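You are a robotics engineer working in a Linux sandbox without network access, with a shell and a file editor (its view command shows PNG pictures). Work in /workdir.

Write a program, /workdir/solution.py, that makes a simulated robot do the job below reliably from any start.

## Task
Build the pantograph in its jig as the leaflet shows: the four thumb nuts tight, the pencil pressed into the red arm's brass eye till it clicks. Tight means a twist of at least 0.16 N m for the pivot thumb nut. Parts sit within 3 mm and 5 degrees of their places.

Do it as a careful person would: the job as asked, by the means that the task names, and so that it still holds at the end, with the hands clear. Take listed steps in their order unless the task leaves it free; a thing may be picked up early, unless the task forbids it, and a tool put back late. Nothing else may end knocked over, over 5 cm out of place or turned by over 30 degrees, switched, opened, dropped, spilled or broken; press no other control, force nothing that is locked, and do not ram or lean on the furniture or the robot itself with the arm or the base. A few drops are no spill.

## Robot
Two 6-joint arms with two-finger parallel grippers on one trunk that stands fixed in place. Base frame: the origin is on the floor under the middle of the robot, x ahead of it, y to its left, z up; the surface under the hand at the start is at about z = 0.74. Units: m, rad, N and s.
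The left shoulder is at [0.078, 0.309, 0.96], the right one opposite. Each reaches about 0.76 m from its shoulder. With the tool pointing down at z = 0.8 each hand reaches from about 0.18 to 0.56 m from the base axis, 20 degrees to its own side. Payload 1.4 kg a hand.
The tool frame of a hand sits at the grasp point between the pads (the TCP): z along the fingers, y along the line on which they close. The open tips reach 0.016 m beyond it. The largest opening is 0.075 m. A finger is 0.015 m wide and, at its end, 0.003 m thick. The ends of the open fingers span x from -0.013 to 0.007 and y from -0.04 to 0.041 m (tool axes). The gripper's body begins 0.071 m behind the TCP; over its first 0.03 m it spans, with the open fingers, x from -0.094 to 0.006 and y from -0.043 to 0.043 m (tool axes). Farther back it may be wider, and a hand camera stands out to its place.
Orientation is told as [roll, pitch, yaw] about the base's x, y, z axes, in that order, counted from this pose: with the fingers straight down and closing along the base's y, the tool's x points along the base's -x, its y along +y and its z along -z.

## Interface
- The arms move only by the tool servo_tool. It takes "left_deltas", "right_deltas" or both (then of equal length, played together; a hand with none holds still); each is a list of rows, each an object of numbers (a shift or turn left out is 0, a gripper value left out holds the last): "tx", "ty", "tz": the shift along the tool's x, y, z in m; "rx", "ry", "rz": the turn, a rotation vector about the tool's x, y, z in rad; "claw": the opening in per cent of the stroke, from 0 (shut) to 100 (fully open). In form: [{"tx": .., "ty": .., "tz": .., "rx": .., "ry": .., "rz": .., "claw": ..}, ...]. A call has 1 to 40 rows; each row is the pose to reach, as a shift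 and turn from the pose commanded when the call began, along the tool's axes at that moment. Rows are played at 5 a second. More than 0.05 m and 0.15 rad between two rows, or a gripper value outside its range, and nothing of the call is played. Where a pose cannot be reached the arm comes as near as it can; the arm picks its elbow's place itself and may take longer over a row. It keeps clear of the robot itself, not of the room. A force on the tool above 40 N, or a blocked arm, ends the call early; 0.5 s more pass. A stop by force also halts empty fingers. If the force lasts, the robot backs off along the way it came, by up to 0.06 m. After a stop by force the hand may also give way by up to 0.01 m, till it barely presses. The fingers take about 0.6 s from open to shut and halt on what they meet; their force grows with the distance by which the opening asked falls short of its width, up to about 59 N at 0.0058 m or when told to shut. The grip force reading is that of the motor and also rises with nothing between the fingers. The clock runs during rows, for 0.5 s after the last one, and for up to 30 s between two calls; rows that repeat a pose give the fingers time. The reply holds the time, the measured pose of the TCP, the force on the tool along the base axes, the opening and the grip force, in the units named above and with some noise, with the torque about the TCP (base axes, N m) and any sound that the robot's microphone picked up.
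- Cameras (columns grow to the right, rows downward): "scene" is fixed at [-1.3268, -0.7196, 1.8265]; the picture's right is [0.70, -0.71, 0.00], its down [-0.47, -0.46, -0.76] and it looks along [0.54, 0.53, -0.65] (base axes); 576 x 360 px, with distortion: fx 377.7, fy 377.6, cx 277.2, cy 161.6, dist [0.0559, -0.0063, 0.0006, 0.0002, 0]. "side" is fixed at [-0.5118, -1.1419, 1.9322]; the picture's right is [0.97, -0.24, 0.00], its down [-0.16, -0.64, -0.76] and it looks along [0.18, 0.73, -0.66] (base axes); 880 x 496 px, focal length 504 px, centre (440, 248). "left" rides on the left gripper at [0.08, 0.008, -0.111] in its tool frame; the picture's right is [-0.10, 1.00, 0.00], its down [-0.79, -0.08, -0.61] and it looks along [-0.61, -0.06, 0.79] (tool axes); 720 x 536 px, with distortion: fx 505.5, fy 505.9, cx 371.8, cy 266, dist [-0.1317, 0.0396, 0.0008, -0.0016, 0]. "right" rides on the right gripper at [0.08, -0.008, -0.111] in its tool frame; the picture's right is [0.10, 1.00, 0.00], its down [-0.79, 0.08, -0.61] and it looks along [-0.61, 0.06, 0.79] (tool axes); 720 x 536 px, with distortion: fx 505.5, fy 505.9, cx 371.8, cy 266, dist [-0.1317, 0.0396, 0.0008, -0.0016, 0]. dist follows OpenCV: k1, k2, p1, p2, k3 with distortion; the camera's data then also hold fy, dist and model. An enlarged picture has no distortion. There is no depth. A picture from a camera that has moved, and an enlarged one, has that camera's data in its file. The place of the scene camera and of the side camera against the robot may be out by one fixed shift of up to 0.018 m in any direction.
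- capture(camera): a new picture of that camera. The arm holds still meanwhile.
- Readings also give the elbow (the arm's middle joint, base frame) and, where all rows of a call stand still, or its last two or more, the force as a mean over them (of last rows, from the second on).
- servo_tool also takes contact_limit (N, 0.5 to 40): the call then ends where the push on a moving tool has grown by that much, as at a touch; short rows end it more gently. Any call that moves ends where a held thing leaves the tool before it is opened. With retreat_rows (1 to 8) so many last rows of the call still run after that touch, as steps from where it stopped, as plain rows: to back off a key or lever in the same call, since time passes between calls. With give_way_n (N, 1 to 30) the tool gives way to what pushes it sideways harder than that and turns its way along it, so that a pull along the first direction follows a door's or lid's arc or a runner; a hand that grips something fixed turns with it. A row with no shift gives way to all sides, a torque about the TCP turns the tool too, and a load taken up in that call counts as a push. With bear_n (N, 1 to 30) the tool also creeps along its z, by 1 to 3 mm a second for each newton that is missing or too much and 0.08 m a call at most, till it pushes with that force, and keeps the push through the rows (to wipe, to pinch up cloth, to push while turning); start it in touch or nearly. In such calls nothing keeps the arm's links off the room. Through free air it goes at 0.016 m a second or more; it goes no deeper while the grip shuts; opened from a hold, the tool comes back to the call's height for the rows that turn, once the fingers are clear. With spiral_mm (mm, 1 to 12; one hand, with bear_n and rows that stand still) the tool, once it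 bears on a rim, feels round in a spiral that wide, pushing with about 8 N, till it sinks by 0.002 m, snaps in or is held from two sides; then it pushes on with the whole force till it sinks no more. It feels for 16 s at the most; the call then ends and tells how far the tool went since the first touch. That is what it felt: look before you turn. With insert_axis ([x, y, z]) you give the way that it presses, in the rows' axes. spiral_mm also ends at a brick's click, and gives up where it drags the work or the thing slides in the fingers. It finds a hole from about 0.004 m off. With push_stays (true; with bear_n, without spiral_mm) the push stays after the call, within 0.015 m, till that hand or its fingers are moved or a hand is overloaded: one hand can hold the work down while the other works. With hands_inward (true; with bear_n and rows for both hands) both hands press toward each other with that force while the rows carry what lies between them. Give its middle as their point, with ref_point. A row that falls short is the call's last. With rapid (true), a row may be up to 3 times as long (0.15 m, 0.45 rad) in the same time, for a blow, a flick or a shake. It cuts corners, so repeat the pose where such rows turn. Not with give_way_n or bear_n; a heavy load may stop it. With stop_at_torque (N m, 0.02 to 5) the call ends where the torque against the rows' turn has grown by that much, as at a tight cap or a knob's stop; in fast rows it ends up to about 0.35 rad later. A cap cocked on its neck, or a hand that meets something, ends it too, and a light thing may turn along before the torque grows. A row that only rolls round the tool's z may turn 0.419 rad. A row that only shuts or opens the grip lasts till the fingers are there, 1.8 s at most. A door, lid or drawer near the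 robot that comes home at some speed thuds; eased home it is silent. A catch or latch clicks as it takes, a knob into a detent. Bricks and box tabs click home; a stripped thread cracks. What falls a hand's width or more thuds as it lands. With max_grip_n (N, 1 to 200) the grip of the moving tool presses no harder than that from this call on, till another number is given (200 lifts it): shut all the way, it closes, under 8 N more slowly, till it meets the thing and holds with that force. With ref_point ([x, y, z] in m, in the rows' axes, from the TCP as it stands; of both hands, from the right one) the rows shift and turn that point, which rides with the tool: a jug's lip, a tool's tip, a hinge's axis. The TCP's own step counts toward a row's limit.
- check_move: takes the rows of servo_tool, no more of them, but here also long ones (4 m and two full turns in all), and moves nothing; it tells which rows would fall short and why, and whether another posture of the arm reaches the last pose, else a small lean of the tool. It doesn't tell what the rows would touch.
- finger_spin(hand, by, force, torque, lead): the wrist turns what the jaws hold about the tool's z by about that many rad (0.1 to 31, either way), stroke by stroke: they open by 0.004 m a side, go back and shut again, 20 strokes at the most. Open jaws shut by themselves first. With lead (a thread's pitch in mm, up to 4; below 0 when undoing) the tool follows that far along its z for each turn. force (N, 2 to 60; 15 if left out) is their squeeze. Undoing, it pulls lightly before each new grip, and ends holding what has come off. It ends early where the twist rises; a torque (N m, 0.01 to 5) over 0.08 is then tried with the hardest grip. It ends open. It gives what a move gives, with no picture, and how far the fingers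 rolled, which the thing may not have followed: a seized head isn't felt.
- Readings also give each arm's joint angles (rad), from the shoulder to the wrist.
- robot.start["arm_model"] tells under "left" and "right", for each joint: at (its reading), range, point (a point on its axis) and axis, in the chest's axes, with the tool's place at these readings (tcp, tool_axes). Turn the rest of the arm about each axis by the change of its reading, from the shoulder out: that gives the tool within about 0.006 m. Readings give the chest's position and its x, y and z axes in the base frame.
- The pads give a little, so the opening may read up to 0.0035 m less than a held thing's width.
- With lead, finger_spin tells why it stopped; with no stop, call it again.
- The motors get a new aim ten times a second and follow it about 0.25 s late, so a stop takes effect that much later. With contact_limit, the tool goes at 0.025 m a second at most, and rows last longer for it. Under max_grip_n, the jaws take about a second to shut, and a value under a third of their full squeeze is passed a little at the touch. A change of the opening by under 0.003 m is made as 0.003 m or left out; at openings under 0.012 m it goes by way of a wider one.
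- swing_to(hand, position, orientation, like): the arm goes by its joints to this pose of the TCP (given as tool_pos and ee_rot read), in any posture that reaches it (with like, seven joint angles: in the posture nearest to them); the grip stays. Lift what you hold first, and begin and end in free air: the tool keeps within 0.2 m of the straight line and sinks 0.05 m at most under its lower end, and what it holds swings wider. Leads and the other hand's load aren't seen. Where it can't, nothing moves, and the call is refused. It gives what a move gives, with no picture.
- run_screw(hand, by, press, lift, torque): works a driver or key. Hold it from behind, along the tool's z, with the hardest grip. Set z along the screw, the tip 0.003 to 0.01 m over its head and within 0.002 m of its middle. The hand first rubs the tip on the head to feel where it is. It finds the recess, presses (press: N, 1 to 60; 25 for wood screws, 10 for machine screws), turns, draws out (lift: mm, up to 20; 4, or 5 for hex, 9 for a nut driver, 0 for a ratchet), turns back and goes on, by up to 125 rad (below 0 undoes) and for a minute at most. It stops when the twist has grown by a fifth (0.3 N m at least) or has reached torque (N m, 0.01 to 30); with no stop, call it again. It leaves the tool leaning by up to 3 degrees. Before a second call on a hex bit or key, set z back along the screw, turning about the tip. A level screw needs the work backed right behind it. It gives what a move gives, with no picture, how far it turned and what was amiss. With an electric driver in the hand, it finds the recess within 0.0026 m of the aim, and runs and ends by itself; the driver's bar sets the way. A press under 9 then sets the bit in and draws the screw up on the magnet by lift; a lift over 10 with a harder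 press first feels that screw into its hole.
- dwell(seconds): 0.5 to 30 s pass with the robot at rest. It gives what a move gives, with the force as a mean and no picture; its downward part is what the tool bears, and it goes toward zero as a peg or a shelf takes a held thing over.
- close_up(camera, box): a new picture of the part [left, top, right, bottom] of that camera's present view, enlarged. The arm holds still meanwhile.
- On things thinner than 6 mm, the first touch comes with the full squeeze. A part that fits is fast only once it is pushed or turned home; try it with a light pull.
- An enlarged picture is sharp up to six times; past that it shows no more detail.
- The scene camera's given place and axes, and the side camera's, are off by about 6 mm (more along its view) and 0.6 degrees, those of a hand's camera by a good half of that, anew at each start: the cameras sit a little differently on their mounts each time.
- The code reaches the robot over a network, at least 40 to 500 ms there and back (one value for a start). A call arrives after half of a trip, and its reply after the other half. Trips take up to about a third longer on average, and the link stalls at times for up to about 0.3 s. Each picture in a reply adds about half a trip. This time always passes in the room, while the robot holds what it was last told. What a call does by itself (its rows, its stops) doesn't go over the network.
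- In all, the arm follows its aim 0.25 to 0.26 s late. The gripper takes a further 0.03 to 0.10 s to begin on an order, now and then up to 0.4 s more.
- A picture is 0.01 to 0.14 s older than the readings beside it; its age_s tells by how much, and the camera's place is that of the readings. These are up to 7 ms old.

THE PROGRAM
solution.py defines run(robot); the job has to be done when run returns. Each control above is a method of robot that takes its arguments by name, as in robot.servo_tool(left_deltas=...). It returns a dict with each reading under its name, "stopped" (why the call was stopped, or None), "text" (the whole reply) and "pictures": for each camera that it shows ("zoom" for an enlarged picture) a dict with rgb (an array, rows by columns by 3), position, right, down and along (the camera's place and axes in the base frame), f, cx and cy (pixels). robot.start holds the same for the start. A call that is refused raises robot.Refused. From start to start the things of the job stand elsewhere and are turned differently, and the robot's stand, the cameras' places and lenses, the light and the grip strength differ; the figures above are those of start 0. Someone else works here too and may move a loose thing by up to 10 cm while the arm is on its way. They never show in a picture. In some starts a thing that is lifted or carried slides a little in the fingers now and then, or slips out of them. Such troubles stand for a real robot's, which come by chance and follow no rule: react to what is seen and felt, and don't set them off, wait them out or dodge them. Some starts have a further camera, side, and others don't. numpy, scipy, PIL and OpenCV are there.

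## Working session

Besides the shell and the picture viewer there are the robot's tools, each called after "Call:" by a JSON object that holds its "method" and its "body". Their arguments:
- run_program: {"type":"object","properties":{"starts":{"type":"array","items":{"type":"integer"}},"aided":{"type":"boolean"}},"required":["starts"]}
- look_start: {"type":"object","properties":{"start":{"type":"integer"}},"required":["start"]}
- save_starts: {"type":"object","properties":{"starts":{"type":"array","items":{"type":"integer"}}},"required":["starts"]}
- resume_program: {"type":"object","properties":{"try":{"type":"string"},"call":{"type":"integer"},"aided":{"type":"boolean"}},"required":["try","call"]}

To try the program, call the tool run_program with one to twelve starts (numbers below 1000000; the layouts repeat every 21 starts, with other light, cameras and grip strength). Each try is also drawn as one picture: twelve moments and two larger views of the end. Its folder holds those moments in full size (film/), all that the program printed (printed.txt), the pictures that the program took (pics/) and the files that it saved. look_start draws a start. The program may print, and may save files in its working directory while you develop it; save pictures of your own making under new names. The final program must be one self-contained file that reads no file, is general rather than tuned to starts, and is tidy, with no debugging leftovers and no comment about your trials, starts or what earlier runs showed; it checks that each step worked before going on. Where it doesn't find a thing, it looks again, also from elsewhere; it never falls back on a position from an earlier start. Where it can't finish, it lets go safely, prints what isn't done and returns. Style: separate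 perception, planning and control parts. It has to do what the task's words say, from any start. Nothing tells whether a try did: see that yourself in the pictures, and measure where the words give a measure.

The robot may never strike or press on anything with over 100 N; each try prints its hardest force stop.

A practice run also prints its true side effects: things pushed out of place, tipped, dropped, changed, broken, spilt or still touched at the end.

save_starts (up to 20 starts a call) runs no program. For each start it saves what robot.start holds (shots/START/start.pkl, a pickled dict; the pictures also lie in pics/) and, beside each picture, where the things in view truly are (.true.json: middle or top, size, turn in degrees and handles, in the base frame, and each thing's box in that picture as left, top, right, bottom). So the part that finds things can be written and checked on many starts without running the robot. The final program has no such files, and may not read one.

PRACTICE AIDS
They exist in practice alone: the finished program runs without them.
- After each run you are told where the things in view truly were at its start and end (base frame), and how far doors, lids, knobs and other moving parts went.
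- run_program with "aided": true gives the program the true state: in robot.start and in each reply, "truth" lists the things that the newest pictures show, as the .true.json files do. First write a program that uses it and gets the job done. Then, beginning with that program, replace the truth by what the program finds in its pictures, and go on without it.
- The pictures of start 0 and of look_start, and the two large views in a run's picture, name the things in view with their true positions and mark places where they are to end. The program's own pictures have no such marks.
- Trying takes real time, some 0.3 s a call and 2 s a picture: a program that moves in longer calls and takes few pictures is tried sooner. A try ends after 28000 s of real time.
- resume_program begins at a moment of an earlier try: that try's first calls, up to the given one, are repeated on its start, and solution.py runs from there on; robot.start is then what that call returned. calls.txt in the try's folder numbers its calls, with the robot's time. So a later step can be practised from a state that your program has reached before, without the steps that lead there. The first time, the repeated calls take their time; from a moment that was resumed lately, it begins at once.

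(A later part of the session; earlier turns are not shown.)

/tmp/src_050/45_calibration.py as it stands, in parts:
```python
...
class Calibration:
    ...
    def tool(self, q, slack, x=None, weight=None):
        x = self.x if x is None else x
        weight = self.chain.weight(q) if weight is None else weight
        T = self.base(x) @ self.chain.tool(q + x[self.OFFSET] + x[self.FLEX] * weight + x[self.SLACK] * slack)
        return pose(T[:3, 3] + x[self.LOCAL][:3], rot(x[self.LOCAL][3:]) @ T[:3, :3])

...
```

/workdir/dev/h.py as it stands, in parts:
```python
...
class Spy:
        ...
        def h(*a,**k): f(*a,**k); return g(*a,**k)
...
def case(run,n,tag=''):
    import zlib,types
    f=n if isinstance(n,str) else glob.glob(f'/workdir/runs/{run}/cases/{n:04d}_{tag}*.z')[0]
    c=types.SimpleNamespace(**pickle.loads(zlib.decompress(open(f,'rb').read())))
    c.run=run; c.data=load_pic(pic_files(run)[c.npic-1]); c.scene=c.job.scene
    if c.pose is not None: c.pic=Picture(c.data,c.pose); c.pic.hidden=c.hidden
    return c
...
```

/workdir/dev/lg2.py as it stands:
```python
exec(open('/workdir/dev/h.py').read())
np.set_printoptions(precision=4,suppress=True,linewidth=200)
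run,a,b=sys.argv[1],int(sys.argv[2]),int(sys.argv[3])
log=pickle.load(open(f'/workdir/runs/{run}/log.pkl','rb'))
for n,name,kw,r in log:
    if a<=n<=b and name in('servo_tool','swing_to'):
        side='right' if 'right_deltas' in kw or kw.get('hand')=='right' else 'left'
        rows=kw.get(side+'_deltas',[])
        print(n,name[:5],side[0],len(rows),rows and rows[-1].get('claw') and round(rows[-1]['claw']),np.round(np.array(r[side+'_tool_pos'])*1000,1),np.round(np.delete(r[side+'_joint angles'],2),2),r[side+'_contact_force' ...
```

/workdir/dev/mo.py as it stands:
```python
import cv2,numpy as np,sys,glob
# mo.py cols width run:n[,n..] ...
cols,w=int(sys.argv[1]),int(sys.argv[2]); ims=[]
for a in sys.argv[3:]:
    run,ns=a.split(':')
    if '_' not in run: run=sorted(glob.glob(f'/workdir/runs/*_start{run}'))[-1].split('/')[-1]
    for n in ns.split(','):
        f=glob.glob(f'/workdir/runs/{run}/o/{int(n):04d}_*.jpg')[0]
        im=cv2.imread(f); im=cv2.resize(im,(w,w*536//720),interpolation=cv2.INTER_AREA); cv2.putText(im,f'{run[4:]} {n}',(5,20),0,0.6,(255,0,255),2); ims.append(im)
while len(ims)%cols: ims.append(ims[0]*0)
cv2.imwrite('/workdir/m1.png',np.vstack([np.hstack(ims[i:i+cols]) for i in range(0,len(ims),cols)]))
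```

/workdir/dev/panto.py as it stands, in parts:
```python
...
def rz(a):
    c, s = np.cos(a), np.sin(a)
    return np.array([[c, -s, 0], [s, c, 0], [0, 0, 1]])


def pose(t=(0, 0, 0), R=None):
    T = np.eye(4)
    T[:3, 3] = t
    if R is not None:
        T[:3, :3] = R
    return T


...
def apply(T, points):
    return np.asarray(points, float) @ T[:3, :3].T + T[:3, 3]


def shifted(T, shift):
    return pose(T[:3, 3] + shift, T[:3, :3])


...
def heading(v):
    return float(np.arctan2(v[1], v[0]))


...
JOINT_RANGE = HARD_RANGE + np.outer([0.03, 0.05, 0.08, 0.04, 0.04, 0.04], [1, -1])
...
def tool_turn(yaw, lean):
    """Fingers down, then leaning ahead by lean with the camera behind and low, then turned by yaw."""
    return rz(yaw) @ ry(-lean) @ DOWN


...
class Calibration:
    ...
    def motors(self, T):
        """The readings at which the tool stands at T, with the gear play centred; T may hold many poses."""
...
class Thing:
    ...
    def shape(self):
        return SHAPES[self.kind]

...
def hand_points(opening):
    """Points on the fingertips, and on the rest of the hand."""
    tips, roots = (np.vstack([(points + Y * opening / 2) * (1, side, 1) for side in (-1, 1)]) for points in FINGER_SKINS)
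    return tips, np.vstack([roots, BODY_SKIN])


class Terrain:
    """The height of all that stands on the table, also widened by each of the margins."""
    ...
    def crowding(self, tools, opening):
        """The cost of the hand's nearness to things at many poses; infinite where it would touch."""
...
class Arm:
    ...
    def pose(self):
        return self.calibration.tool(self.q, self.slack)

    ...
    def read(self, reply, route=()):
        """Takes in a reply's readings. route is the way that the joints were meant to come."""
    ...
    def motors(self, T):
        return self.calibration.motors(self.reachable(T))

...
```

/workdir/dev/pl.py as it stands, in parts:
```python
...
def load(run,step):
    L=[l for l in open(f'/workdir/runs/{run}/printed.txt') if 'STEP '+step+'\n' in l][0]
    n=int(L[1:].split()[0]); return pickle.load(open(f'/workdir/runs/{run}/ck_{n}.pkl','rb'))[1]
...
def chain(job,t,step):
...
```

```bash
cd /workdir && grep -n -E "STEP|pick|drag|measure|^[a-z]+( [a-z]+)?: |prepared|seek|survey|note|RESULT" runs/051_start88/printed.txt | cut -c1-230 | sed 's/  */ /g' | tail -45; cat src/60_terrain.py
```

```text
178:[853 1533s] measure thumb nut 0.68 73 [ 2.4 -1. 0.7] [ 817.2 -362.4 740.7] yaw 6 tilt 1.3
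180:[860 1545s] drag thumb nut 0.64 right [ 801 -365 761] L64 y94 -> [ 798 -355 761] L64 y95 
182:[863 1552s] measure thumb nut 0.67 74 [ 2.4 -0.8 0.6] [ 817.8 -361.9 740.6] yaw 5 tilt 1.8
183:[869 1562s] drag thumb nut 0.61 right [ 801 -365 761] L64 y94 -> [ 798 -355 761] L64 y95 
185:[872 1569s] measure thumb nut 0.65 81 [ 1.8 0.4 -0.5] [ 817.2 -360.5 739.4] yaw -4 tilt 2.6
186:[879 1580s] drag thumb nut 0.64 right [ 802 -363 761] L64 y94 -> [ 799 -343 761] L64 y96 
188:[882 1587s] measure thumb nut 0.68 72 [ 3.3 -0.4 -0.8] [ 817.8 -359.2 739.2] yaw 5 tilt 2.5
189:tracer nut: the thumb nut cannot be brought to its place
192:[886 1594s] STEP tracer nut
194:[889 1600s] drag thumb nut 0.62 right [ 801 -360 761] L64 y94 -> [ 799 -350 761] L64 y95 
196:[892 1607s] measure thumb nut 0.69 74 [ 2.9 -0.7 0.1] [ 818.4 -356.6 740.1] yaw 4 tilt 2.1
197:[899 1619s] drag thumb nut 0.64 right [ 801 -361 761] L64 y94 -> [ 799 -342 761] L64 y96 
199:[902 1625s] measure thumb nut 0.64 74 [2.5 0.5 0.6] [ 817.7 -356.9 740.5] yaw 6 tilt 2.6
200:[908 1636s] drag thumb nut 0.64 right [ 801 -357 761] L64 y94 -> [ 799 -337 761] L64 y96 
202:[911 1642s] measure thumb nut 0.66 76 [ 4.7 -0.3 1.6] [ 819.6 -353.3 741.6] yaw -6 tilt 2.0
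204:[917 1654s] drag thumb nut 0.64 right [ 801 -356 761] L64 y95 -> [ 799 -346 761] L64 y95 
206:[920 1660s] measure thumb nut 0.63 75 [ 2.4 -1. 0.9] [ 818.1 -353. 740.9] yaw -5 tilt 1.9
207:tracer nut: the thumb nut cannot be brought to its place
210:[929 1673s] STEP tracer nut
211:[932 1679s] drag thumb nut 0.66 right [ 803 -355 761] L64 y95 -> [ 799 -346 761] L64 y95 
213:[935 1685s] measure thumb nut 0.62 73 [ 3.5 -0.1 -0.3] [ 819.1 -350.8 739.7] yaw 6 tilt 2.9
214:[941 1696s] drag thumb nut 0.62 right [ 800 -345 762] L62 y-102 -> [ 796 -364 762] L62 y-104 
216:[944 1703s] measure thumb nut 0.43 85 [ 1.2 3.8 -0.2] [ 814.7 -346.8 739.8] yaw -7 tilt 0.9
217:tracer nut: the thumb nut is not where it was
220:[945 1706s] STEP tracer nut
221:[948 1712s] drag thumb nut 0.64 right [ 802 -355 761] L64 y95 -> [ 798 -335 761] L64 y96 
223:[951 1718s] measure thumb nut 0.67 73 [ 3.7 -1.1 -0.4] [ 817.6 -351.7 739.7] yaw 5 tilt 2.2
225:[957 1730s] drag thumb nut 0.66 right [ 801 -353 761] L64 y95 -> [ 799 -333 761] L64 y96 
227:[960 1737s] measure thumb nut 0.69 77 [ 2.6 -1.5 0.1] [ 817.4 -350.4 740. ] yaw 4 tilt 1.9
230:tracer nut: the thumb nut cannot be brought to its place
233:[968 1750s] STEP tracer nut
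235:[971 1756s] drag thumb nut 0.62 right [ 801 -349 761] L64 y95 -> [ 799 -330 761] L64 y97 
237:[974 1763s] measure thumb nut 0.68 75 [ 3.9 -3.6 0.2] [ 819.1 -348.8 740.2] yaw 4 tilt 2.5
239:[980 1774s] drag thumb nut 0.65 right [ 802 -350 761] L64 y95 -> [ 798 -330 761] L64 y97 
241:[983 1781s] measure thumb nut 0.64 65 [ 2.4 -0.6 0.1] [ 818.9 -346.2 740.1] yaw -4 tilt 2.4
243:[989 1792s] drag thumb nut 0.65 right [ 801 -350 761] L64 y95 -> [ 799 -331 761] L64 y97 
245:[992 1799s] measure thumb nut 0.64 75 [ 2.2 0.1 -0.1] [ 817.7 -345.8 739.9] yaw 5 tilt 2.0
246:[998 1811s] drag thumb nut 0.61 right [ 801 -345 761] L64 y95 -> [ 799 -336 761] L64 y96 
248:[1001 1818s] measure thumb nut 0.66 74 [ 2.3 -4.7 -0. ] [ 818.1 -345.8 740. ] yaw 4 tilt 2.0
249:[1008 1830s] drag thumb nut 0.65 right [ 802 -345 761] L64 y95 -> [ 798 -336 761] L64 y96 
251:[1011 1837s] measure thumb nut 0.65 71 [ 3.5 -0.6 -0. ] [ 817.9 -341.5 740. ] yaw 6 tilt 2.2
253:[1018 1849s] drag thumb nut 0.64 right [ 802 -345 761] L64 y95 -> [ 799 -335 761] L64 y96 
255:[1021 1856s] measure thumb nut 0.69 73 [ 3.1 -0.1 -0.2] [ 817.5 -340.5 739.8] yaw 6 tilt 2.4
256:tracer nut: the thumb nut cannot be brought to its place
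257: 

# ----------------------------------------------------------------------------
# Planning: the room that the hand has over the table
# ----------------------------------------------------------------------------

MARGINS = (0.001, 0.003, 0.006, 0.012, 0.02)


FINGER_SKINS = [skin(solid, spacing) for solid, spacing in zip(FINGER_SOLIDS[1], (0.004, 0.009))]
BODY_SKIN = np.vstack([skin(PALM, 0.013), skin(WRIST, 0.025), skin(CAMERA_BODY, 0.009)])


def hand_points(opening):
    """Points on the fingertips, and on the rest of the hand."""
    tips, roots = (np.vstack([(points + Y * opening / 2) * (1, side, 1) for side in (-1, 1)]) for points in FINGER_SKINS)
    return tips, np.vstack([roots, BODY_SKIN])


class Terrain:
    """The height of all that stands on the table, also widened by each of the margins."""
    CELL = 0.002
    ORIGIN = np.array([-0.35, -0.75])
    SIZE = (500, 850)

    def __init__(self, scene, without=None):
        self.to_jig = inv(scene.jig)
        self.height = np.full(self.SIZE, TABLE, np.float32)
        self.height[:, int((WORK_AREA[1, 1] - self.ORIGIN[1]) / self.CELL):] = TABLE + CLUTTER_HEIGHT
        paper = cv2.resize(scene.paper().astype(np.uint8), self.SIZE[::-1], interpolation=cv2.INTER_NEAREST)
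        self.height = np.maximum(self.height, TABLE + np.minimum(cv2.distanceTransform(paper, cv2.DIST_L2, 3) * 0.006, 0.3))
        for solid in scene.fixtures() + [s for thing in scene.things if thing is not without for s in thing.solids]:
            outline = cv2.convexHull((self.cells(solid.corners)[:, ::-1] * 8).round().astype(np.int32))
            mask = cv2.fillConvexPoly(np.zeros(self.SIZE, np.uint8), outline, 1, shift=3) > 0
            self.height[mask] = np.maximum(self.height[mask], solid.corners[:, 2].max())
        self.widened = np.stack([cv2.dilate(self.height, cv2.getStructuringElement(
            cv2.MORPH_ELLIPSE, (2 * int(margin / self.CELL) + 1,) * 2)).ravel() for margin in MARGINS], 1)

    def cells(self, points):
        return (points @ self.to_jig[:2, :3].T + self.to_jig[:2, 3] - self.ORIGIN) / self.CELL

    def over(self, points):
        """How high points are over the terrain, for each margin."""
        cells = np.clip(self.cells(points) + 0.5, 0, np.subtract(self.SIZE, 1)).astype(int)
        return points[..., 2:] - self.widened[cells[..., 0] * self.SIZE[1] + cells[..., 1]]

    def rested(self, shape, T):
        """T, raised out of what it lies on."""
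        points = apply(T, shape.skin)
        sunk = -self.over(points[points[:, 2] < points[:, 2].min() + 0.002])[:, 0]
        return shifted(T, Z * sunk[sunk < 0.006].max(initial=0))

    def crowding(self, tools, opening):
        """The cost of the hand's nearness to things at many poses; infinite where it would touch."""
        tips, body = hand_points(opening)
        costs = []
        for batch in np.array_split(tools, len(tools) // 200 + 1):
            tip_room, body_room = (self.over(np.einsum("nab,pb->npa", batch[:, :3, :3], points) + batch[:, None, :3, 3]).min(1)
                                   for points in (tips, body))
            costs.append((tip_room[:, :4] < (0.0005, 0.001, 0.0015, 0.002)) @ (1e6, 1.5, 0.6, 0.2)
                         + (body_room[:, 1:] < (0.002, 0.005, 0.008, 0.012)) @ (1e6, 2.0, 0.6, 0.2))
        costs = np.concatenate(costs)
        return np.where(costs < 1e5, costs, np.inf)
```

```bash
cd /workdir && cat > dev/dg.py <<'EOF'
exec(open('/workdir/dev/h.py').read())
import time
def loadn(run,n): return pickle.load(open(f'/workdir/runs/{run}/ck_{n}.pkl','rb'))[1]
c=case('051_start86',151,'measure'); job=c.job; t=c.thing; arm=job.arms[0]
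print(arm.chain.shoulder, arm.q, t.middle)
t.pose=shifted(t.pose,np.array([0.009,0.0004,-0.005]))
terrain=Terrain(job.scene,t)
points = apply(t.pose, t.shape.fine_skin)
top = points[points[:, 2] > points[:, 2].max() - 0.001].mean(0)
ends = np.array([point for point in hand_points(0)[0] if point[2] > 0.008])
for spin in (0,-1.57,1.57):
  for lean in range(56,92,4):
    outward = heading(top - arm.chain.shoulder)
    R = tool_turn(outward, np.radians(lean)) @ rz(spin)
    tip = np.average(ends, 0, np.exp(-ends @ R[2] / 0.0015))
    T=pose(top-R@tip,R)
    print(spin,lean,np.round(arm.calibration.motors(T),2),terrain.crowding(T[None],0))
EOF
python dev/dg.py; python dev/lg2.py 051_start86 149 154 | cut -c1-260
```

```text
[ 0.1 -0.3  1. ] [ 0.3  1.5  0.7 -0.2  1.4 -1.6] [ 0.7 -0.1  0.8]
0 56 [0.3 1.6 0.2 0.5 1.5 0. ] [0.]
0 60 [0.3 1.6 0.2 0.4 1.5 0. ] [0.]
0 64 [0.3 1.6 0.2 0.3 1.5 0. ] [2.8]
0 68 [0.3 1.6 0.2 0.2 1.5 0. ] [inf]
0 72 [0.3 1.7 0.2 0.1 1.5 0. ] [inf]
0 76 [ 0.3  1.7  0.2 -0.   1.5  0. ] [inf]
0 80 [ 0.3  1.7  0.4 -0.2  1.5  0. ] [inf]
0 84 [ 0.3  1.6  0.5 -0.3  1.5  0.1] [inf]
0 88 [ 0.3  1.7  0.5 -0.5  1.5  0.1] [inf]
-1.57 56 [ 0.3  1.6  0.2  0.4  1.6 -1.5] [0.]
-1.57 60 [ 0.3  1.6  0.2  0.3  1.6 -1.5] [0.]
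-1.57 64 [ 0.3  1.7  0.2  0.2  1.6 -1.5] [0.]
-1.57 68 [ 0.3  1.7  0.2  0.1  1.6 -1.5] [0.]
-1.57 72 [ 0.3  1.7  0.4 -0.1  1.6 -1.5] [0.2]
-1.57 76 [ 0.3  1.7  0.4 -0.2  1.6 -1.5] [0.8]
-1.57 80 [ 0.3  1.7  0.4 -0.3  1.6 -1.5] [inf]
-1.57 84 [ 0.3  1.8  0.3 -0.3  1.6 -1.5] [inf]
-1.57 88 [ 0.3  1.9  0.2 -0.4  1.6 -1.5] [inf]
1.57 56 [0.2 1.6 0.2 0.4 1.4 1.5] [0.]
1.57 60 [0.2 1.6 0.2 0.3 1.4 1.5] [0.]
1.57 64 [0.2 1.7 0.2 0.2 1.4 1.6] [0.]
1.57 68 [0.2 1.7 0.2 0.1 1.4 1.6] [0.]
1.57 72 [ 0.2  1.8  0.2 -0.   1.4  1.6] [0.]
1.57 76 [ 0.2  1.8  0.2 -0.1  1.4  1.6] [0.]
1.57 80 [ 0.2  1.8  0.2 -0.2  1.4  1.6] [0.]
1.57 84 [ 0.2  1.9  0.2 -0.3  1.4  1.6] [0.8]
1.57 88 [ 0.2  1.9  0.2 -0.4  1.4  1.6] [inf]
149 servo r 23 0.0 [776.6 -84.7 801.1] [ 0.3   1.5   0.68 -0.22  1.36 -1.58] [-2.4, 0.2, 2.4] 0.0 
152 servo r 5 None [776.  -82.9 756.8] [ 0.3   1.68  0.45 -0.15  1.36 -1.57] [3.6, 1.3, -1.2] 0.0 stopped in row 5 (right hand): the arm was blocked; the commanded pose is now the measured
153 swing r 0 [] [770.6 -84.5 736.9] [ 0.3   1.72  0.41 -0.11  1.36 -1.57] [4.9, 0.5, -2.4] 0.0 
154 servo r 9 16 [775.6 -85.6 800.8] [ 0.3   1.49  0.66 -0.17  1.35 -1.57] [1.2, 0.2, -1.2] 0.012 
```

```bash
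cd /workdir && ls runs/051_start86 | head -30; cat > dev/dg.py <<'EOF'
exec(open('/workdir/dev/h.py').read())
np.set_printoptions(precision=3,suppress=True)
c=case('051_start86',151,'measure'); job=c.job; t=c.thing; arm=job.arms[0]
print(arm.chain.shoulder, arm.q, t.middle)
print(arm.pose, arm.chain.tool(arm.q), job.scene.jig, sep='\n')
print(arm.calibration.x)
EOF
python dev/dg.py; cat src/45_calibration.py
```

```text
calls.txt
cases
ck_107.pkl
ck_143.pkl
ck_154.pkl
ck_170.pkl
ck_188.pkl
ck_203.pkl
ck_221.pkl
ck_75.pkl
ck_98.pkl
film
film.png
log.pkl
o
pics
printed.txt
solution.py
[ 0.06 -0.3   0.96] [ 0.299  1.496  0.677 -0.229  1.353 -1.58 ] [ 0.744 -0.11   0.759]
[[ 0.411 -0.242  0.879  0.743]
 [-0.912 -0.113  0.395 -0.117]
 [ 0.003 -0.964 -0.267  0.828]
 [ 0.     0.     0.     1.   ]]
[[ 0.483 -0.344  0.805  0.777]
 [-0.873 -0.116  0.474 -0.086]
 [-0.07  -0.932 -0.356  0.801]
 [ 0.     0.     0.     1.   ]]
[[ 0.994  0.111  0.     0.404]
 [-0.111  0.994  0.     0.133]
 [ 0.     0.     1.     0.76 ]
 [ 0.     0.     0.     1.   ]]
[-0.005  0.004 -0.013 -0.103 -0.01  -0.055  0.     0.     0.001  0.008  0.004  0.     0.002  0.001  0.     0.001  0.002  0.001 -0.03   0.006  0.004 -0.001 -0.012 -0.107
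  0.001  0.003 -0.002  0.003  0.006  0.002 -0.     0.    -0.     0.     0.     0.   ]
# ----------------------------------------------------------------------------
# Perception: where a hand truly is. A Kalman filter learns from the pictures how each
# arm differs from its readings.
# ----------------------------------------------------------------------------

PLAY = np.array([3.7, 1, 1, 1, 2, 1.4]) / 1000
WORK_POINT = np.array([0.42, 0, 0.8])


class Calibration:
    """Joint offsets, flex under weight, gear play, base and camera poses, and a local remainder."""
    OFFSET, FLEX, SLACK, BASE, CAMERA, LOCAL = (slice(6 * k, 6 * k + 6) for k in range(6))
    LOCAL_SPREAD = spread(0.0015, 0.0025)

    def __init__(self, chain, mount):
        self.chain, self.mount = chain, mount
        self.x = np.zeros(36)
        self.x[self.FLEX] = np.array([0, 0.6, 0.3, 3, 3, 0]) / 1000
        self.x[self.SLACK] = np.array([3.7, 0.9, 0, 0, 2, 1.4]) / 1000
        self.P = np.diag(np.r_[15, 25, 25, 55, 40, 55, 0.1, 0.6, 1.5, 4, 4, 0.1, 0.8, 0.5, 0.5, 0.7, 0.7, 0.5,
                               40, 40, 8, 7, 7, 50, 3, 3, 3, 6, 6, 6, np.zeros(6)] ** 2) / 1e6
        self.P[self.LOCAL, self.LOCAL] = self.LOCAL_SPREAD
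        self.last = self.last_fix = None

    def base(self, x):
        return pose(WORK_POINT) @ from_twist(x[self.BASE]) @ pose(-WORK_POINT)

    def tool(self, q, slack, x=None, weight=None):
        x = self.x if x is None else x
        weight = self.chain.weight(q) if weight is None else weight
        T = self.base(x) @ self.chain.tool(q + x[self.OFFSET] + x[self.FLEX] * weight + x[self.SLACK] * slack)
        return pose(T[:3, 3] + x[self.LOCAL][:3], rot(x[self.LOCAL][3:]) @ T[:3, :3])

    def camera(self, q, slack, x=None, weight=None):
        x = self.x if x is None else x
        return self.tool(q, slack, x, weight) @ self.mount @ from_twist(x[self.CAMERA])

    def motors(self, T):
        """The readings at which the tool stands at T, with the gear play centred; T may hold many poses."""
        x, T = self.x, np.array(T)
        T[..., :3, 3] -= x[self.LOCAL][:3]
        T[..., :3, :3] = rot(-x[self.LOCAL][3:]) @ T[..., :3, :3]
        q = self.chain.joints(inv(self.base(x)) @ T) - x[self.OFFSET]
        if q.ndim > 1:
            return q - x[self.FLEX] * (0, 10, 5.5, 0.4, 0, 0)
        return q - x[self.FLEX] * self.chain.weight(q - x[self.FLEX] * self.chain.weight(q))

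    def drift(self, q):
        """Forgets the local remainder by as much as the hand has moved."""
        T = self.chain.tool(q)
        step = to_twist(inv(T if self.last is None else self.last) @ T)
        keep = np.exp(-0.03 - (norm(step[:3]) + 0.15 * norm(step[3:])) / 0.4)
        self.last = T
        scale = np.ones(36)
        scale[self.LOCAL] = keep
        self.x, self.P = self.x * scale, self.P * np.outer(scale, scale)
        self.P[self.LOCAL, self.LOCAL] += (1 - keep ** 2) * self.LOCAL_SPREAD

    def sensitivity(self, q, slack, body):
        """How a body's apparent pose, in its own axes, changes with each parameter."""
        weight = self.chain.weight(q)
        seen = inv(self.camera(q, slack, self.x, weight)) @ body
        columns = [inv(body) @ self.camera(q, slack, self.x + 1e-6 * d, weight) @ seen for d in np.eye(36)]
        return -1e6 * np.array([(T[0, 3], T[1, 3], T[2, 3], T[2, 1], T[0, 2], T[1, 0]) for T in columns]).T

    def doubt(self, H):
        return H @ self.P @ H.T

    def learn(self, H, covariance, miss, information):
        """Takes in a fit that was made with the prior covariance and ended miss away from the prior."""
        stiffness = np.linalg.inv(covariance)
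        gain = self.P @ H.T @ stiffness
        self.x = self.x + gain @ miss
        self.P = self.P - gain @ (covariance - np.linalg.inv(stiffness + information)) @ gain.T
        self.P = (self.P + self.P.T) / 2

    def observe(self, H, miss, noise):
        gain = self.P @ H.T @ np.linalg.inv(self.doubt(H) + noise)
        self.x, self.P = self.x + gain @ miss, self.P - gain @ H @ self.P
        self.P = (self.P + self.P.T) / 2
```

```bash
cd /workdir && cp solution.py dev/harness_solution.py && cat > solution.py <<'EOF'
exec(open('/workdir/dev/h.py').read())
def run(robot):
    np.set_printoptions(precision=3,suppress=True)
    spy=Spy(robot); arm=Arm(spy,'right')
    print(robot.start['arm_model']['right']['range'])
    def go(q1,q2,pitch,spin=0,roll=1.57):
        q=np.array([0.1,q1,q2,pitch-q1-q2,roll,spin])
        try: arm.run(list(np.linspace(arm.q,q,max(3,int(abs(q-arm.q).max()/0.08)))),0); note=''
        except Trouble as e: note=str(e)[:90]+' BEFORE '+str(spy.log[-2][3]['right_joint angles'])
        print(np.round(q,2),'->',arm.q,spy.log[-1][3]['right_tool_pos'],spy.log[-1][3]['right_contact_force'],note)
    arm.run([np.clip(arm.motors(shifted(arm.pose,Z*0.07)),*JOINT_RANGE.T),arm.home])
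    go(0.7,1.0,1.9); go(1.3,0.7,1.7)
    for spin in (0,-1.57):
        go(1.3,0.7,1.7,spin)
        for q2 in (0.55,0.5,0.47,0.45): go(1.4,q2,1.7,spin)
        go(1.4,0.62,1.6,spin)
        for q1 in (1.55,1.62,1.66,1.69,1.72): go(q1,0.62,1.55,spin)
        for q2 in (0.56,0.53,0.5,0.47,0.45): go(1.69,q2,1.55,spin)
        go(1.5,0.62,1.55,spin)
    go(0.7,1.0,1.9)
EOF
```

```text
(no output)
```

Call:
{"method": "run_program", "body": {"starts": [86]}}

```text
start 86: the program ran to its end; ended at 82 s after 49 calls; force stops 0; side effects: none; picture: runs/052_start86/film.png
truly, at the start (base frame, m): pivot post middle [0.759, -0.074, 0.767], turned -139.0 degrees; tracer post middle [0.423, -0.196, 0.749], turned 96.0 degrees; pivot post middle [0.65, -0.066, 0.767], turned -115.0 degrees; pivot post middle [0.592, -0.122, 0.767], turned 155.0 degrees; anchor block middle [0.4, -0.285, 0.763], turned -13.0 degrees; anchor arm middle [0.466, 0.417, 0.759], turned 156.0 degrees; link arm middle [0.482, 0.453, 0.759], turned 156.0 degrees; pencil arm middle [0.498, 0.49, 0.759], turned 156.0 degrees; link arm middle [0.514, 0.527, 0.759], turned 156.0 degrees; pivot thumb nut middle [0.335, 0.046, 0.747], turned -175.0 degrees; pivot thumb nut middle [0.676, -0.265, 0.747], turned -5.0 degrees; pivot thumb nut middle [0.351, -0.163, 0.747], turned 162.0 degrees; pivot thumb nut middle [0.341, -0.045, 0.747], turned -148.0 degrees; pantograph pencil middle [0.494, -0.315, 0.783], turned -65.0 degrees; pencil stand middle [0.494, -0.315, 0.762], turned -65.0 degrees
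truly, at the end (base frame, m): pivot post middle [0.759, -0.074, 0.767], turned -139.0 degrees; tracer post middle [0.423, -0.196, 0.749], turned 96.0 degrees; pivot post middle [0.65, -0.066, 0.767], turned -115.0 degrees; pivot post middle [0.592, -0.122, 0.767], turned 155.0 degrees; anchor block middle [0.4, -0.285, 0.763], turned -13.0 degrees; anchor arm middle [0.466, 0.417, 0.759], turned 156.0 degrees; link arm middle [0.482, 0.453, 0.759], turned 156.0 degrees; pencil arm middle [0.498, 0.49, 0.759], turned 156.0 degrees; link arm middle [0.514, 0.527, 0.759], turned 156.0 degrees; pivot thumb nut middle [0.335, 0.046, 0.747], turned -175.0 degrees; pivot thumb nut middle [0.673, -0.293, 0.753], turned -108.0 degrees; pivot thumb nut middle [0.351, -0.163, 0.747], turned 162.0 degrees; pivot thumb nut middle [0.341, -0.045, 0.747], turned -148.0 degrees; pantograph pencil middle [0.494, -0.315, 0.783], turned -65.0 degrees; post holder middle [0.565, -0.205, 0.749], turned -90.0 degrees; pencil stand middle [0.494, -0.315, 0.762], turned -65.0 degrees
ight arm was stopped: stopped in row 4 (right hand): the arm was blocked; the command BEFORE [0.101, 1.424, 0.0, 0.525, -0.218, 1.567, -1.571]
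[ 0.1   1.4   0.5  -0.2   1.57 -1.57] -> [ 0.101  1.393  0.463 -0.192  1.573 -1.571] [0.8316, -0.2665, 0.9734] [5.4, 0.7, -1.2] 
[ 0.1   1.4   0.47 -0.17  1.57 -1.57] -> [ 0.099  1.405  0.499 -0.169  1.569 -1.571] [0.8292, -0.2671, 0.9412] [-4.2, -0.5, 0.6] 
[ 0.1   1.4   0.45 -0.15  1.57 -1.57] -> [ 0.101  1.386  0.443 -0.14   1.571 -1.571] [0.8309, -0.2662, 0.9759] [4.9, -0.4, -1.0] 
[ 0.1   1.4   0.62 -0.42  1.57 -1.57] -> [ 0.1    1.397  0.653 -0.426  1.571 -1.571] [0.8257, -0.2676, 0.9333] [-6.0, -0.7, 1.8] 
[ 0.1   1.55  0.62 -0.62  1.57 -1.57] -> [ 0.1    1.564  0.628 -0.609  1.571 -1.569] [0.819, -0.2678, 0.8646] [-5.8, -0.1, 1.6] 
[ 0.1   1.62  0.62 -0.69  1.57 -1.57] -> [ 0.101  1.622  0.631 -0.687  1.573 -1.571] [0.8126, -0.2685, 0.8399] [-6.0, -1.5, 2.9] 
[ 0.1   1.66  0.62 -0.73  1.57 -1.57] -> [ 0.1    1.655  0.632 -0.73   1.57  -1.571] [0.8081, -0.2693, 0.8257] [-5.6, 0.0, 2.4] 
[ 0.1   1.69  0.62 -0.76  1.57 -1.57] -> [ 0.102  1.685  0.633 -0.759  1.573 -1.569] [0.8038, -0.2687, 0.8103] [-5.1, -1.3, 3.5] 
[ 0.1   1.72  0.62 -0.79  1.57 -1.57] -> [ 0.099  1.714  0.635 -0.791  1.569 -1.571] [0.7988, -0.2704, 0.7961] [-5.3, -0.9, 2.8] 
[ 0.1   1.69  0.56 -0.7   1.57 -1.57] -> [ 0.102  1.676  0.534 -0.682  1.571 -1.569] [0.8153, -0.267, 0.8444] [4.1, -0.1, -2.5] 
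[ 0.1   1.69  0.53 -0.67  1.57 -1.57] -> [ 0.1    1.75   0.441 -0.609  1.571 -1.571] [0.815, -0.2683, 0.8167] [5.8, -0.4, -3.1] the right arm was stopped: stopped in row 4 (right hand): the arm was blocked; the command BEFORE [0.099, 1.723, 0.0, 0.468, -0.634, 1.571, -1.571]
[ 0.1   1.69  0.5  -0.64  1.57 -1.57] -> [ 0.101  1.679  0.548 -0.672  1.571 -1.569] [0.814, -0.2678, 0.8329] [-2.8, -0.1, -1.2] 
[ 0.1   1.69  0.47 -0.61  1.57 -1.57] -> [ 0.1    1.73   0.449 -0.583  1.571 -1.571] [0.8168, -0.2685, 0.8211] [5.2, 1.5, -2.5] 
[ 0.1   1.69  0.45 -0.59  1.57 -1.57] -> [ 0.102  1.681  0.44  -0.592  1.571 -1.569] [0.8233, -0.2659, 0.8644] [4.3, 0.5, -2.9] 
[ 0.1   1.5   0.62 -0.57  1.57 -1.57] -> [ 0.101  1.424  0.684 -0.609  1.571 -1.571] [0.8226, -0.2673, 0.942] [-5.3, -1.0, 0.1] the right arm was stopped: stopped in row 4 (right hand): the arm was blocked; the command BEFORE [0.099, 1.421, 0.0, 0.661, -0.597, 1.571, -1.571]
[0.1  0.7  1.   0.2  1.57 0.  ] -> [ 0.099  0.695  0.992  0.203  1.569 -0.002] [0.7104, -0.235, 1.0769] [6.0, 0.6, 2.1]
```

```bash
cd /workdir && cat runs/052_start86/printed.txt | cut -c1-250 | sed 's/the right arm was stopped: //; s/(right hand): the arm was blocked; the command/BLOCKED/'; tail -30 runs/052_start86/calls.txt | cut -c1-200
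```

```text
[[-2.58309, 3.01942], [-1.53589, 2.05949], [0.0, 0.0], [0.03491, 3.05433], [-1.53589, 1.53589], [0.03491, 3.10669], [-2.05949, 2.05949]]
[0.1  0.7  1.   0.2  1.57 0.  ] -> [ 0.112  0.703  1.012  0.204  1.552 -0.005] [0.7081, -0.224, 1.0626] [-5.5, 0.0, -1.5] 
[ 0.1   1.3   0.7  -0.3   1.57  0.  ] -> [ 0.096  1.316  0.675 -0.281  1.571 -0.   ] [0.812, -0.2275, 0.9049] [-3.1, -0.2, -0.1] 
[ 0.1   1.3   0.7  -0.3   1.57  0.  ] -> [ 0.103  1.3    0.685 -0.313  1.569 -0.   ] [0.8133, -0.2217, 0.9189] [7.4, 0.0, -1.8] 
[ 0.1   1.4   0.55 -0.25  1.57  0.  ] -> [ 0.099  1.492  0.459 -0.164  1.568 -0.002] [0.8146, -0.2249, 0.8514] [6.4, 0.0, -1.0] stopped in row 4 BLOCKED BEFORE [0.098, 1.464, 0.0, 0.48
[ 0.1   1.4   0.5  -0.2   1.57  0.  ] -> [ 0.101  1.381  0.562 -0.228  1.568 -0.   ] [0.817, -0.2233, 0.8989] [-1.9, 0.3, -1.1] 
[ 0.1   1.4   0.47 -0.17  1.57  0.  ] -> [ 0.099  1.437  0.455 -0.142  1.57  -0.002] [0.8179, -0.225, 0.8883] [3.0, 0.3, 0.9] 
[ 0.1   1.4   0.45 -0.15  1.57  0.  ] -> [ 0.102  1.406  0.421 -0.14   1.568 -0.   ] [0.8222, -0.2218, 0.9276] [6.3, 0.7, -0.3] 
[ 0.1   1.4   0.62 -0.42  1.57  0.  ] -> [ 0.098  1.328  0.637 -0.426  1.571 -0.   ] [0.8233, -0.225, 0.9485] [-5.1, -0.2, 2.0] 
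[ 0.1   1.55  0.62 -0.62  1.57  0.  ] -> [ 0.102  1.55   0.618 -0.607  1.568 -0.   ] [0.817, -0.2223, 0.8362] [-7.4, -0.2, 2.9] 
[ 0.1   1.62  0.62 -0.69  1.57  0.  ] -> [ 0.105  1.592  0.613 -0.749  1.57   0.009] [0.8164, -0.2196, 0.8415] [-7.0, 1.3, 8.1] 
[ 0.1   1.66  0.62 -0.73  1.57  0.  ] -> [ 0.109  1.641  0.552 -0.806  1.561  0.007] [0.8171, -0.2156, 0.8482] [6.5, 1.2, -1.7] stopped in row 6 (right hand): the arm was blocked (hand on som BEFORE [0.108, 1.621, 0.0, 0.59
[ 0.1   1.69  0.62 -0.76  1.57  0.  ] -> [ 0.111  1.666  0.554 -0.879  1.562  0.005] [0.8135, -0.2146, 0.8469] [7.7, 0.2, -2.0] stopped in row 5 (right hand): the arm was blocked (hand on som BEFORE [0.11, 1.646, 0.0, 0.585
[ 0.1   1.72  0.62 -0.79  1.57  0.  ] -> [ 0.112  1.681  0.56  -0.934  1.563  0.007] [0.8103, -0.2142, 0.8463] [7.2, 1.1, -1.7] stopped in row 6 (right hand): the arm was blocked (hand on som BEFORE [0.11, 1.662, 0.0, 0.595
[ 0.1   1.69  0.56 -0.7   1.57  0.  ] -> [ 0.11   1.768  0.419 -0.785  1.564  0.007] [0.8129, -0.2151, 0.813] [4.6, 0.6, -2.9] stopped in row 5 (right hand): the arm was blocked (hand on som BEFORE [0.11, 1.738, 0.0, 0.445,
[ 0.1   1.69  0.53 -0.67  1.57  0.  ] -> [ 0.105  1.608  0.545 -0.812  1.569  0.003] [0.8213, -0.2194, 0.8776] [-2.0, 1.1, 7.1] 
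[ 0.1   1.69  0.5  -0.64  1.57  0.  ] -> [ 0.101  1.703  0.438 -0.702  1.567  0.004] [0.8203, -0.222, 0.8316] [6.2, 1.2, -0.6] stopped in row 6 (right hand): the arm was blocked (hand on som BEFORE [0.101, 1.695, 0.0, 0.445
[ 0.1   1.69  0.47 -0.61  1.57  0.  ] -> [ 0.1    1.662  0.49  -0.654  1.569  0.002] [0.8195, -0.2233, 0.8253] [-3.4, 0.8, 3.8] 
[ 0.1   1.69  0.45 -0.59  1.57  0.  ] -> [ 0.102  1.691  0.429 -0.681  1.566  0.002] [0.8223, -0.2215, 0.8397] [4.3, 1.0, 1.1] stopped in row 4 (right hand): the arm was blocked (hand on som BEFORE [0.101, 1.714, 0.0, 0.396
[ 0.1   1.5   0.62 -0.57  1.57  0.  ] -> [ 0.101  1.415  0.705 -0.621  1.568  0.002] [0.82, -0.2225, 0.8974] [-3.6, -0.3, -0.3] stopped in row 4 BLOCKED BEFORE [0.101, 1.412, 0.0, 0.68
[ 0.1   1.3   0.7  -0.3   1.57 -1.57] -> [ 0.1    1.303  0.702 -0.297  1.568 -1.562] [0.8208, -0.2678, 0.9482] [-1.2, -0.6, -2.1] 
[ 0.1   1.4   0.55 -0.25  1.57 -1.57] -> [ 0.101  1.445  0.501 -0.197  1.567 -1.571] [0.8289, -0.2654, 0.9164] [6.1, 1.0, -1.2] stopped in row 4 BLOCKED BEFORE [0.101, 1.424, 0.0, 0.52
[ 0.1   1.4   0.5  -0.2   1.57 -1.57] -> [ 0.101  1.393  0.463 -0.192  1.573 -1.571] [0.8316, -0.2665, 0.9734] [5.4, 0.7, -1.2] 
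[ 0.1   1.4   0.47 -0.17  1.57 -1.57] -> [ 0.099  1.405  0.499 -0.169  1.569 -1.571] [0.8292, -0.2671, 0.9412] [-4.2, -0.5, 0.6] 
[ 0.1   1.4   0.45 -0.15  1.57 -1.57] -> [ 0.101  1.386  0.443 -0.14   1.571 -1.571] [0.8309, -0.2662, 0.9759] [4.9, -0.4, -1.0] 
[ 0.1   1.4   0.62 -0.42  1.57 -1.57] -> [ 0.1    1.397  0.653 -0.426  1.571 -1.571] [0.8257, -0.2676, 0.9333] [-6.0, -0.7, 1.8] 
[ 0.1   1.55  0.62 -0.62  1.57 -1.57] -> [ 0.1    1.564  0.628 -0.609  1.571 -1.569] [0.819, -0.2678, 0.8646] [-5.8, -0.1, 1.6] 
[ 0.1   1.62  0.62 -0.69  1.57 -1.57] -> [ 0.101  1.622  0.631 -0.687  1.573 -1.571] [0.8126, -0.2685, 0.8399] [-6.0, -1.5, 2.9] 
[ 0.1   1.66  0.62 -0.73  1.57 -1.57] -> [ 0.1    1.655  0.632 -0.73   1.57  -1.571] [0.8081, -0.2693, 0.8257] [-5.6, 0.0, 2.4] 
[ 0.1   1.69  0.62 -0.76  1.57 -1.57] -> [ 0.102  1.685  0.633 -0.759  1.573 -1.569] [0.8038, -0.2687, 0.8103] [-5.1, -1.3, 3.5] 
[ 0.1   1.72  0.62 -0.79  1.57 -1.57] -> [ 0.099  1.714  0.635 -0.791  1.569 -1.571] [0.7988, -0.2704, 0.7961] [-5.3, -0.9, 2.8] 
[ 0.1   1.69  0.56 -0.7   1.57 -1.57] -> [ 0.102  1.676  0.534 -0.682  1.571 -1.569] [0.8153, -0.267, 0.8444] [4.1, -0.1, -2.5] 
[ 0.1   1.69  0.53 -0.67  1.57 -1.57] -> [ 0.1    1.75   0.441 -0.609  1.571 -1.571] [0.815, -0.2683, 0.8167] [5.8, -0.4, -3.1] stopped in row 4 BLOCKED BEFORE [0.099, 1.723, 0.0, 0.46
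[ 0.1   1.69  0.5  -0.64  1.57 -1.57] -> [ 0.101  1.679  0.548 -0.672  1.571 -1.569] [0.814, -0.2678, 0.8329] [-2.8, -0.1, -1.2] 
[ 0.1   1.69  0.47 -0.61  1.57 -1.57] -> [ 0.1    1.73   0.449 -0.583  1.571 -1.571] [0.8168, -0.2685, 0.8211] [5.2, 1.5, -2.5] 
[ 0.1   1.69  0.45 -0.59  1.57 -1.57] -> [ 0.102  1.681  0.44  -0.592  1.571 -1.569] [0.8233, -0.2659, 0.8644] [4.3, 0.5, -2.9] 
[ 0.1   1.5   0.62 -0.57  1.57 -1.57] -> [ 0.101  1.424  0.684 -0.609  1.571 -1.571] [0.8226, -0.2673, 0.942] [-5.3, -1.0, 0.1] stopped in row 4 BLOCKED BEFORE [0.099, 1.421, 0.0, 0.66
[0.1  0.7  1.   0.2  1.57 0.  ] -> [ 0.099  0.695  0.992  0.203  1.569 -0.002] [0.7104, -0.235, 1.0769] [6.0, 0.6, 2.1] 
20 34.0 s swing_to
21 35.4 s servo_tool
22 37.7 s servo_tool
23 38.5 s swing_to
24 39.9 s servo_tool
25 41.9 s servo_tool
26 42.7 s swing_to
27 44.6 s servo_tool
28 45.4 s swing_to
29 50.0 s servo_tool
30 51.9 s servo_tool
31 52.8 s swing_to
32 54.4 s servo_tool
33 55.8 s servo_tool
34 57.2 s servo_tool
35 58.6 s servo_tool
36 60.0 s servo_tool
37 61.4 s servo_tool
38 62.8 s servo_tool
39 64.2 s servo_tool
40 65.6 s servo_tool
41 67.0 s servo_tool
42 69.0 s servo_tool
43 69.8 s swing_to
44 71.2 s servo_tool
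45 72.6 s servo_tool
46 74.1 s servo_tool
47 76.0 s servo_tool
48 76.9 s swing_to
49 81.5 s servo_tool
```

```bash
cd /workdir && cp dev/harness_solution.py solution.py && python dev/mo.py 2 640 051_start86:151,169,202,236 && ls -la m1.png
```

```text
-rw-r--r-- 1 agent agent 1450531 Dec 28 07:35 m1.png
```

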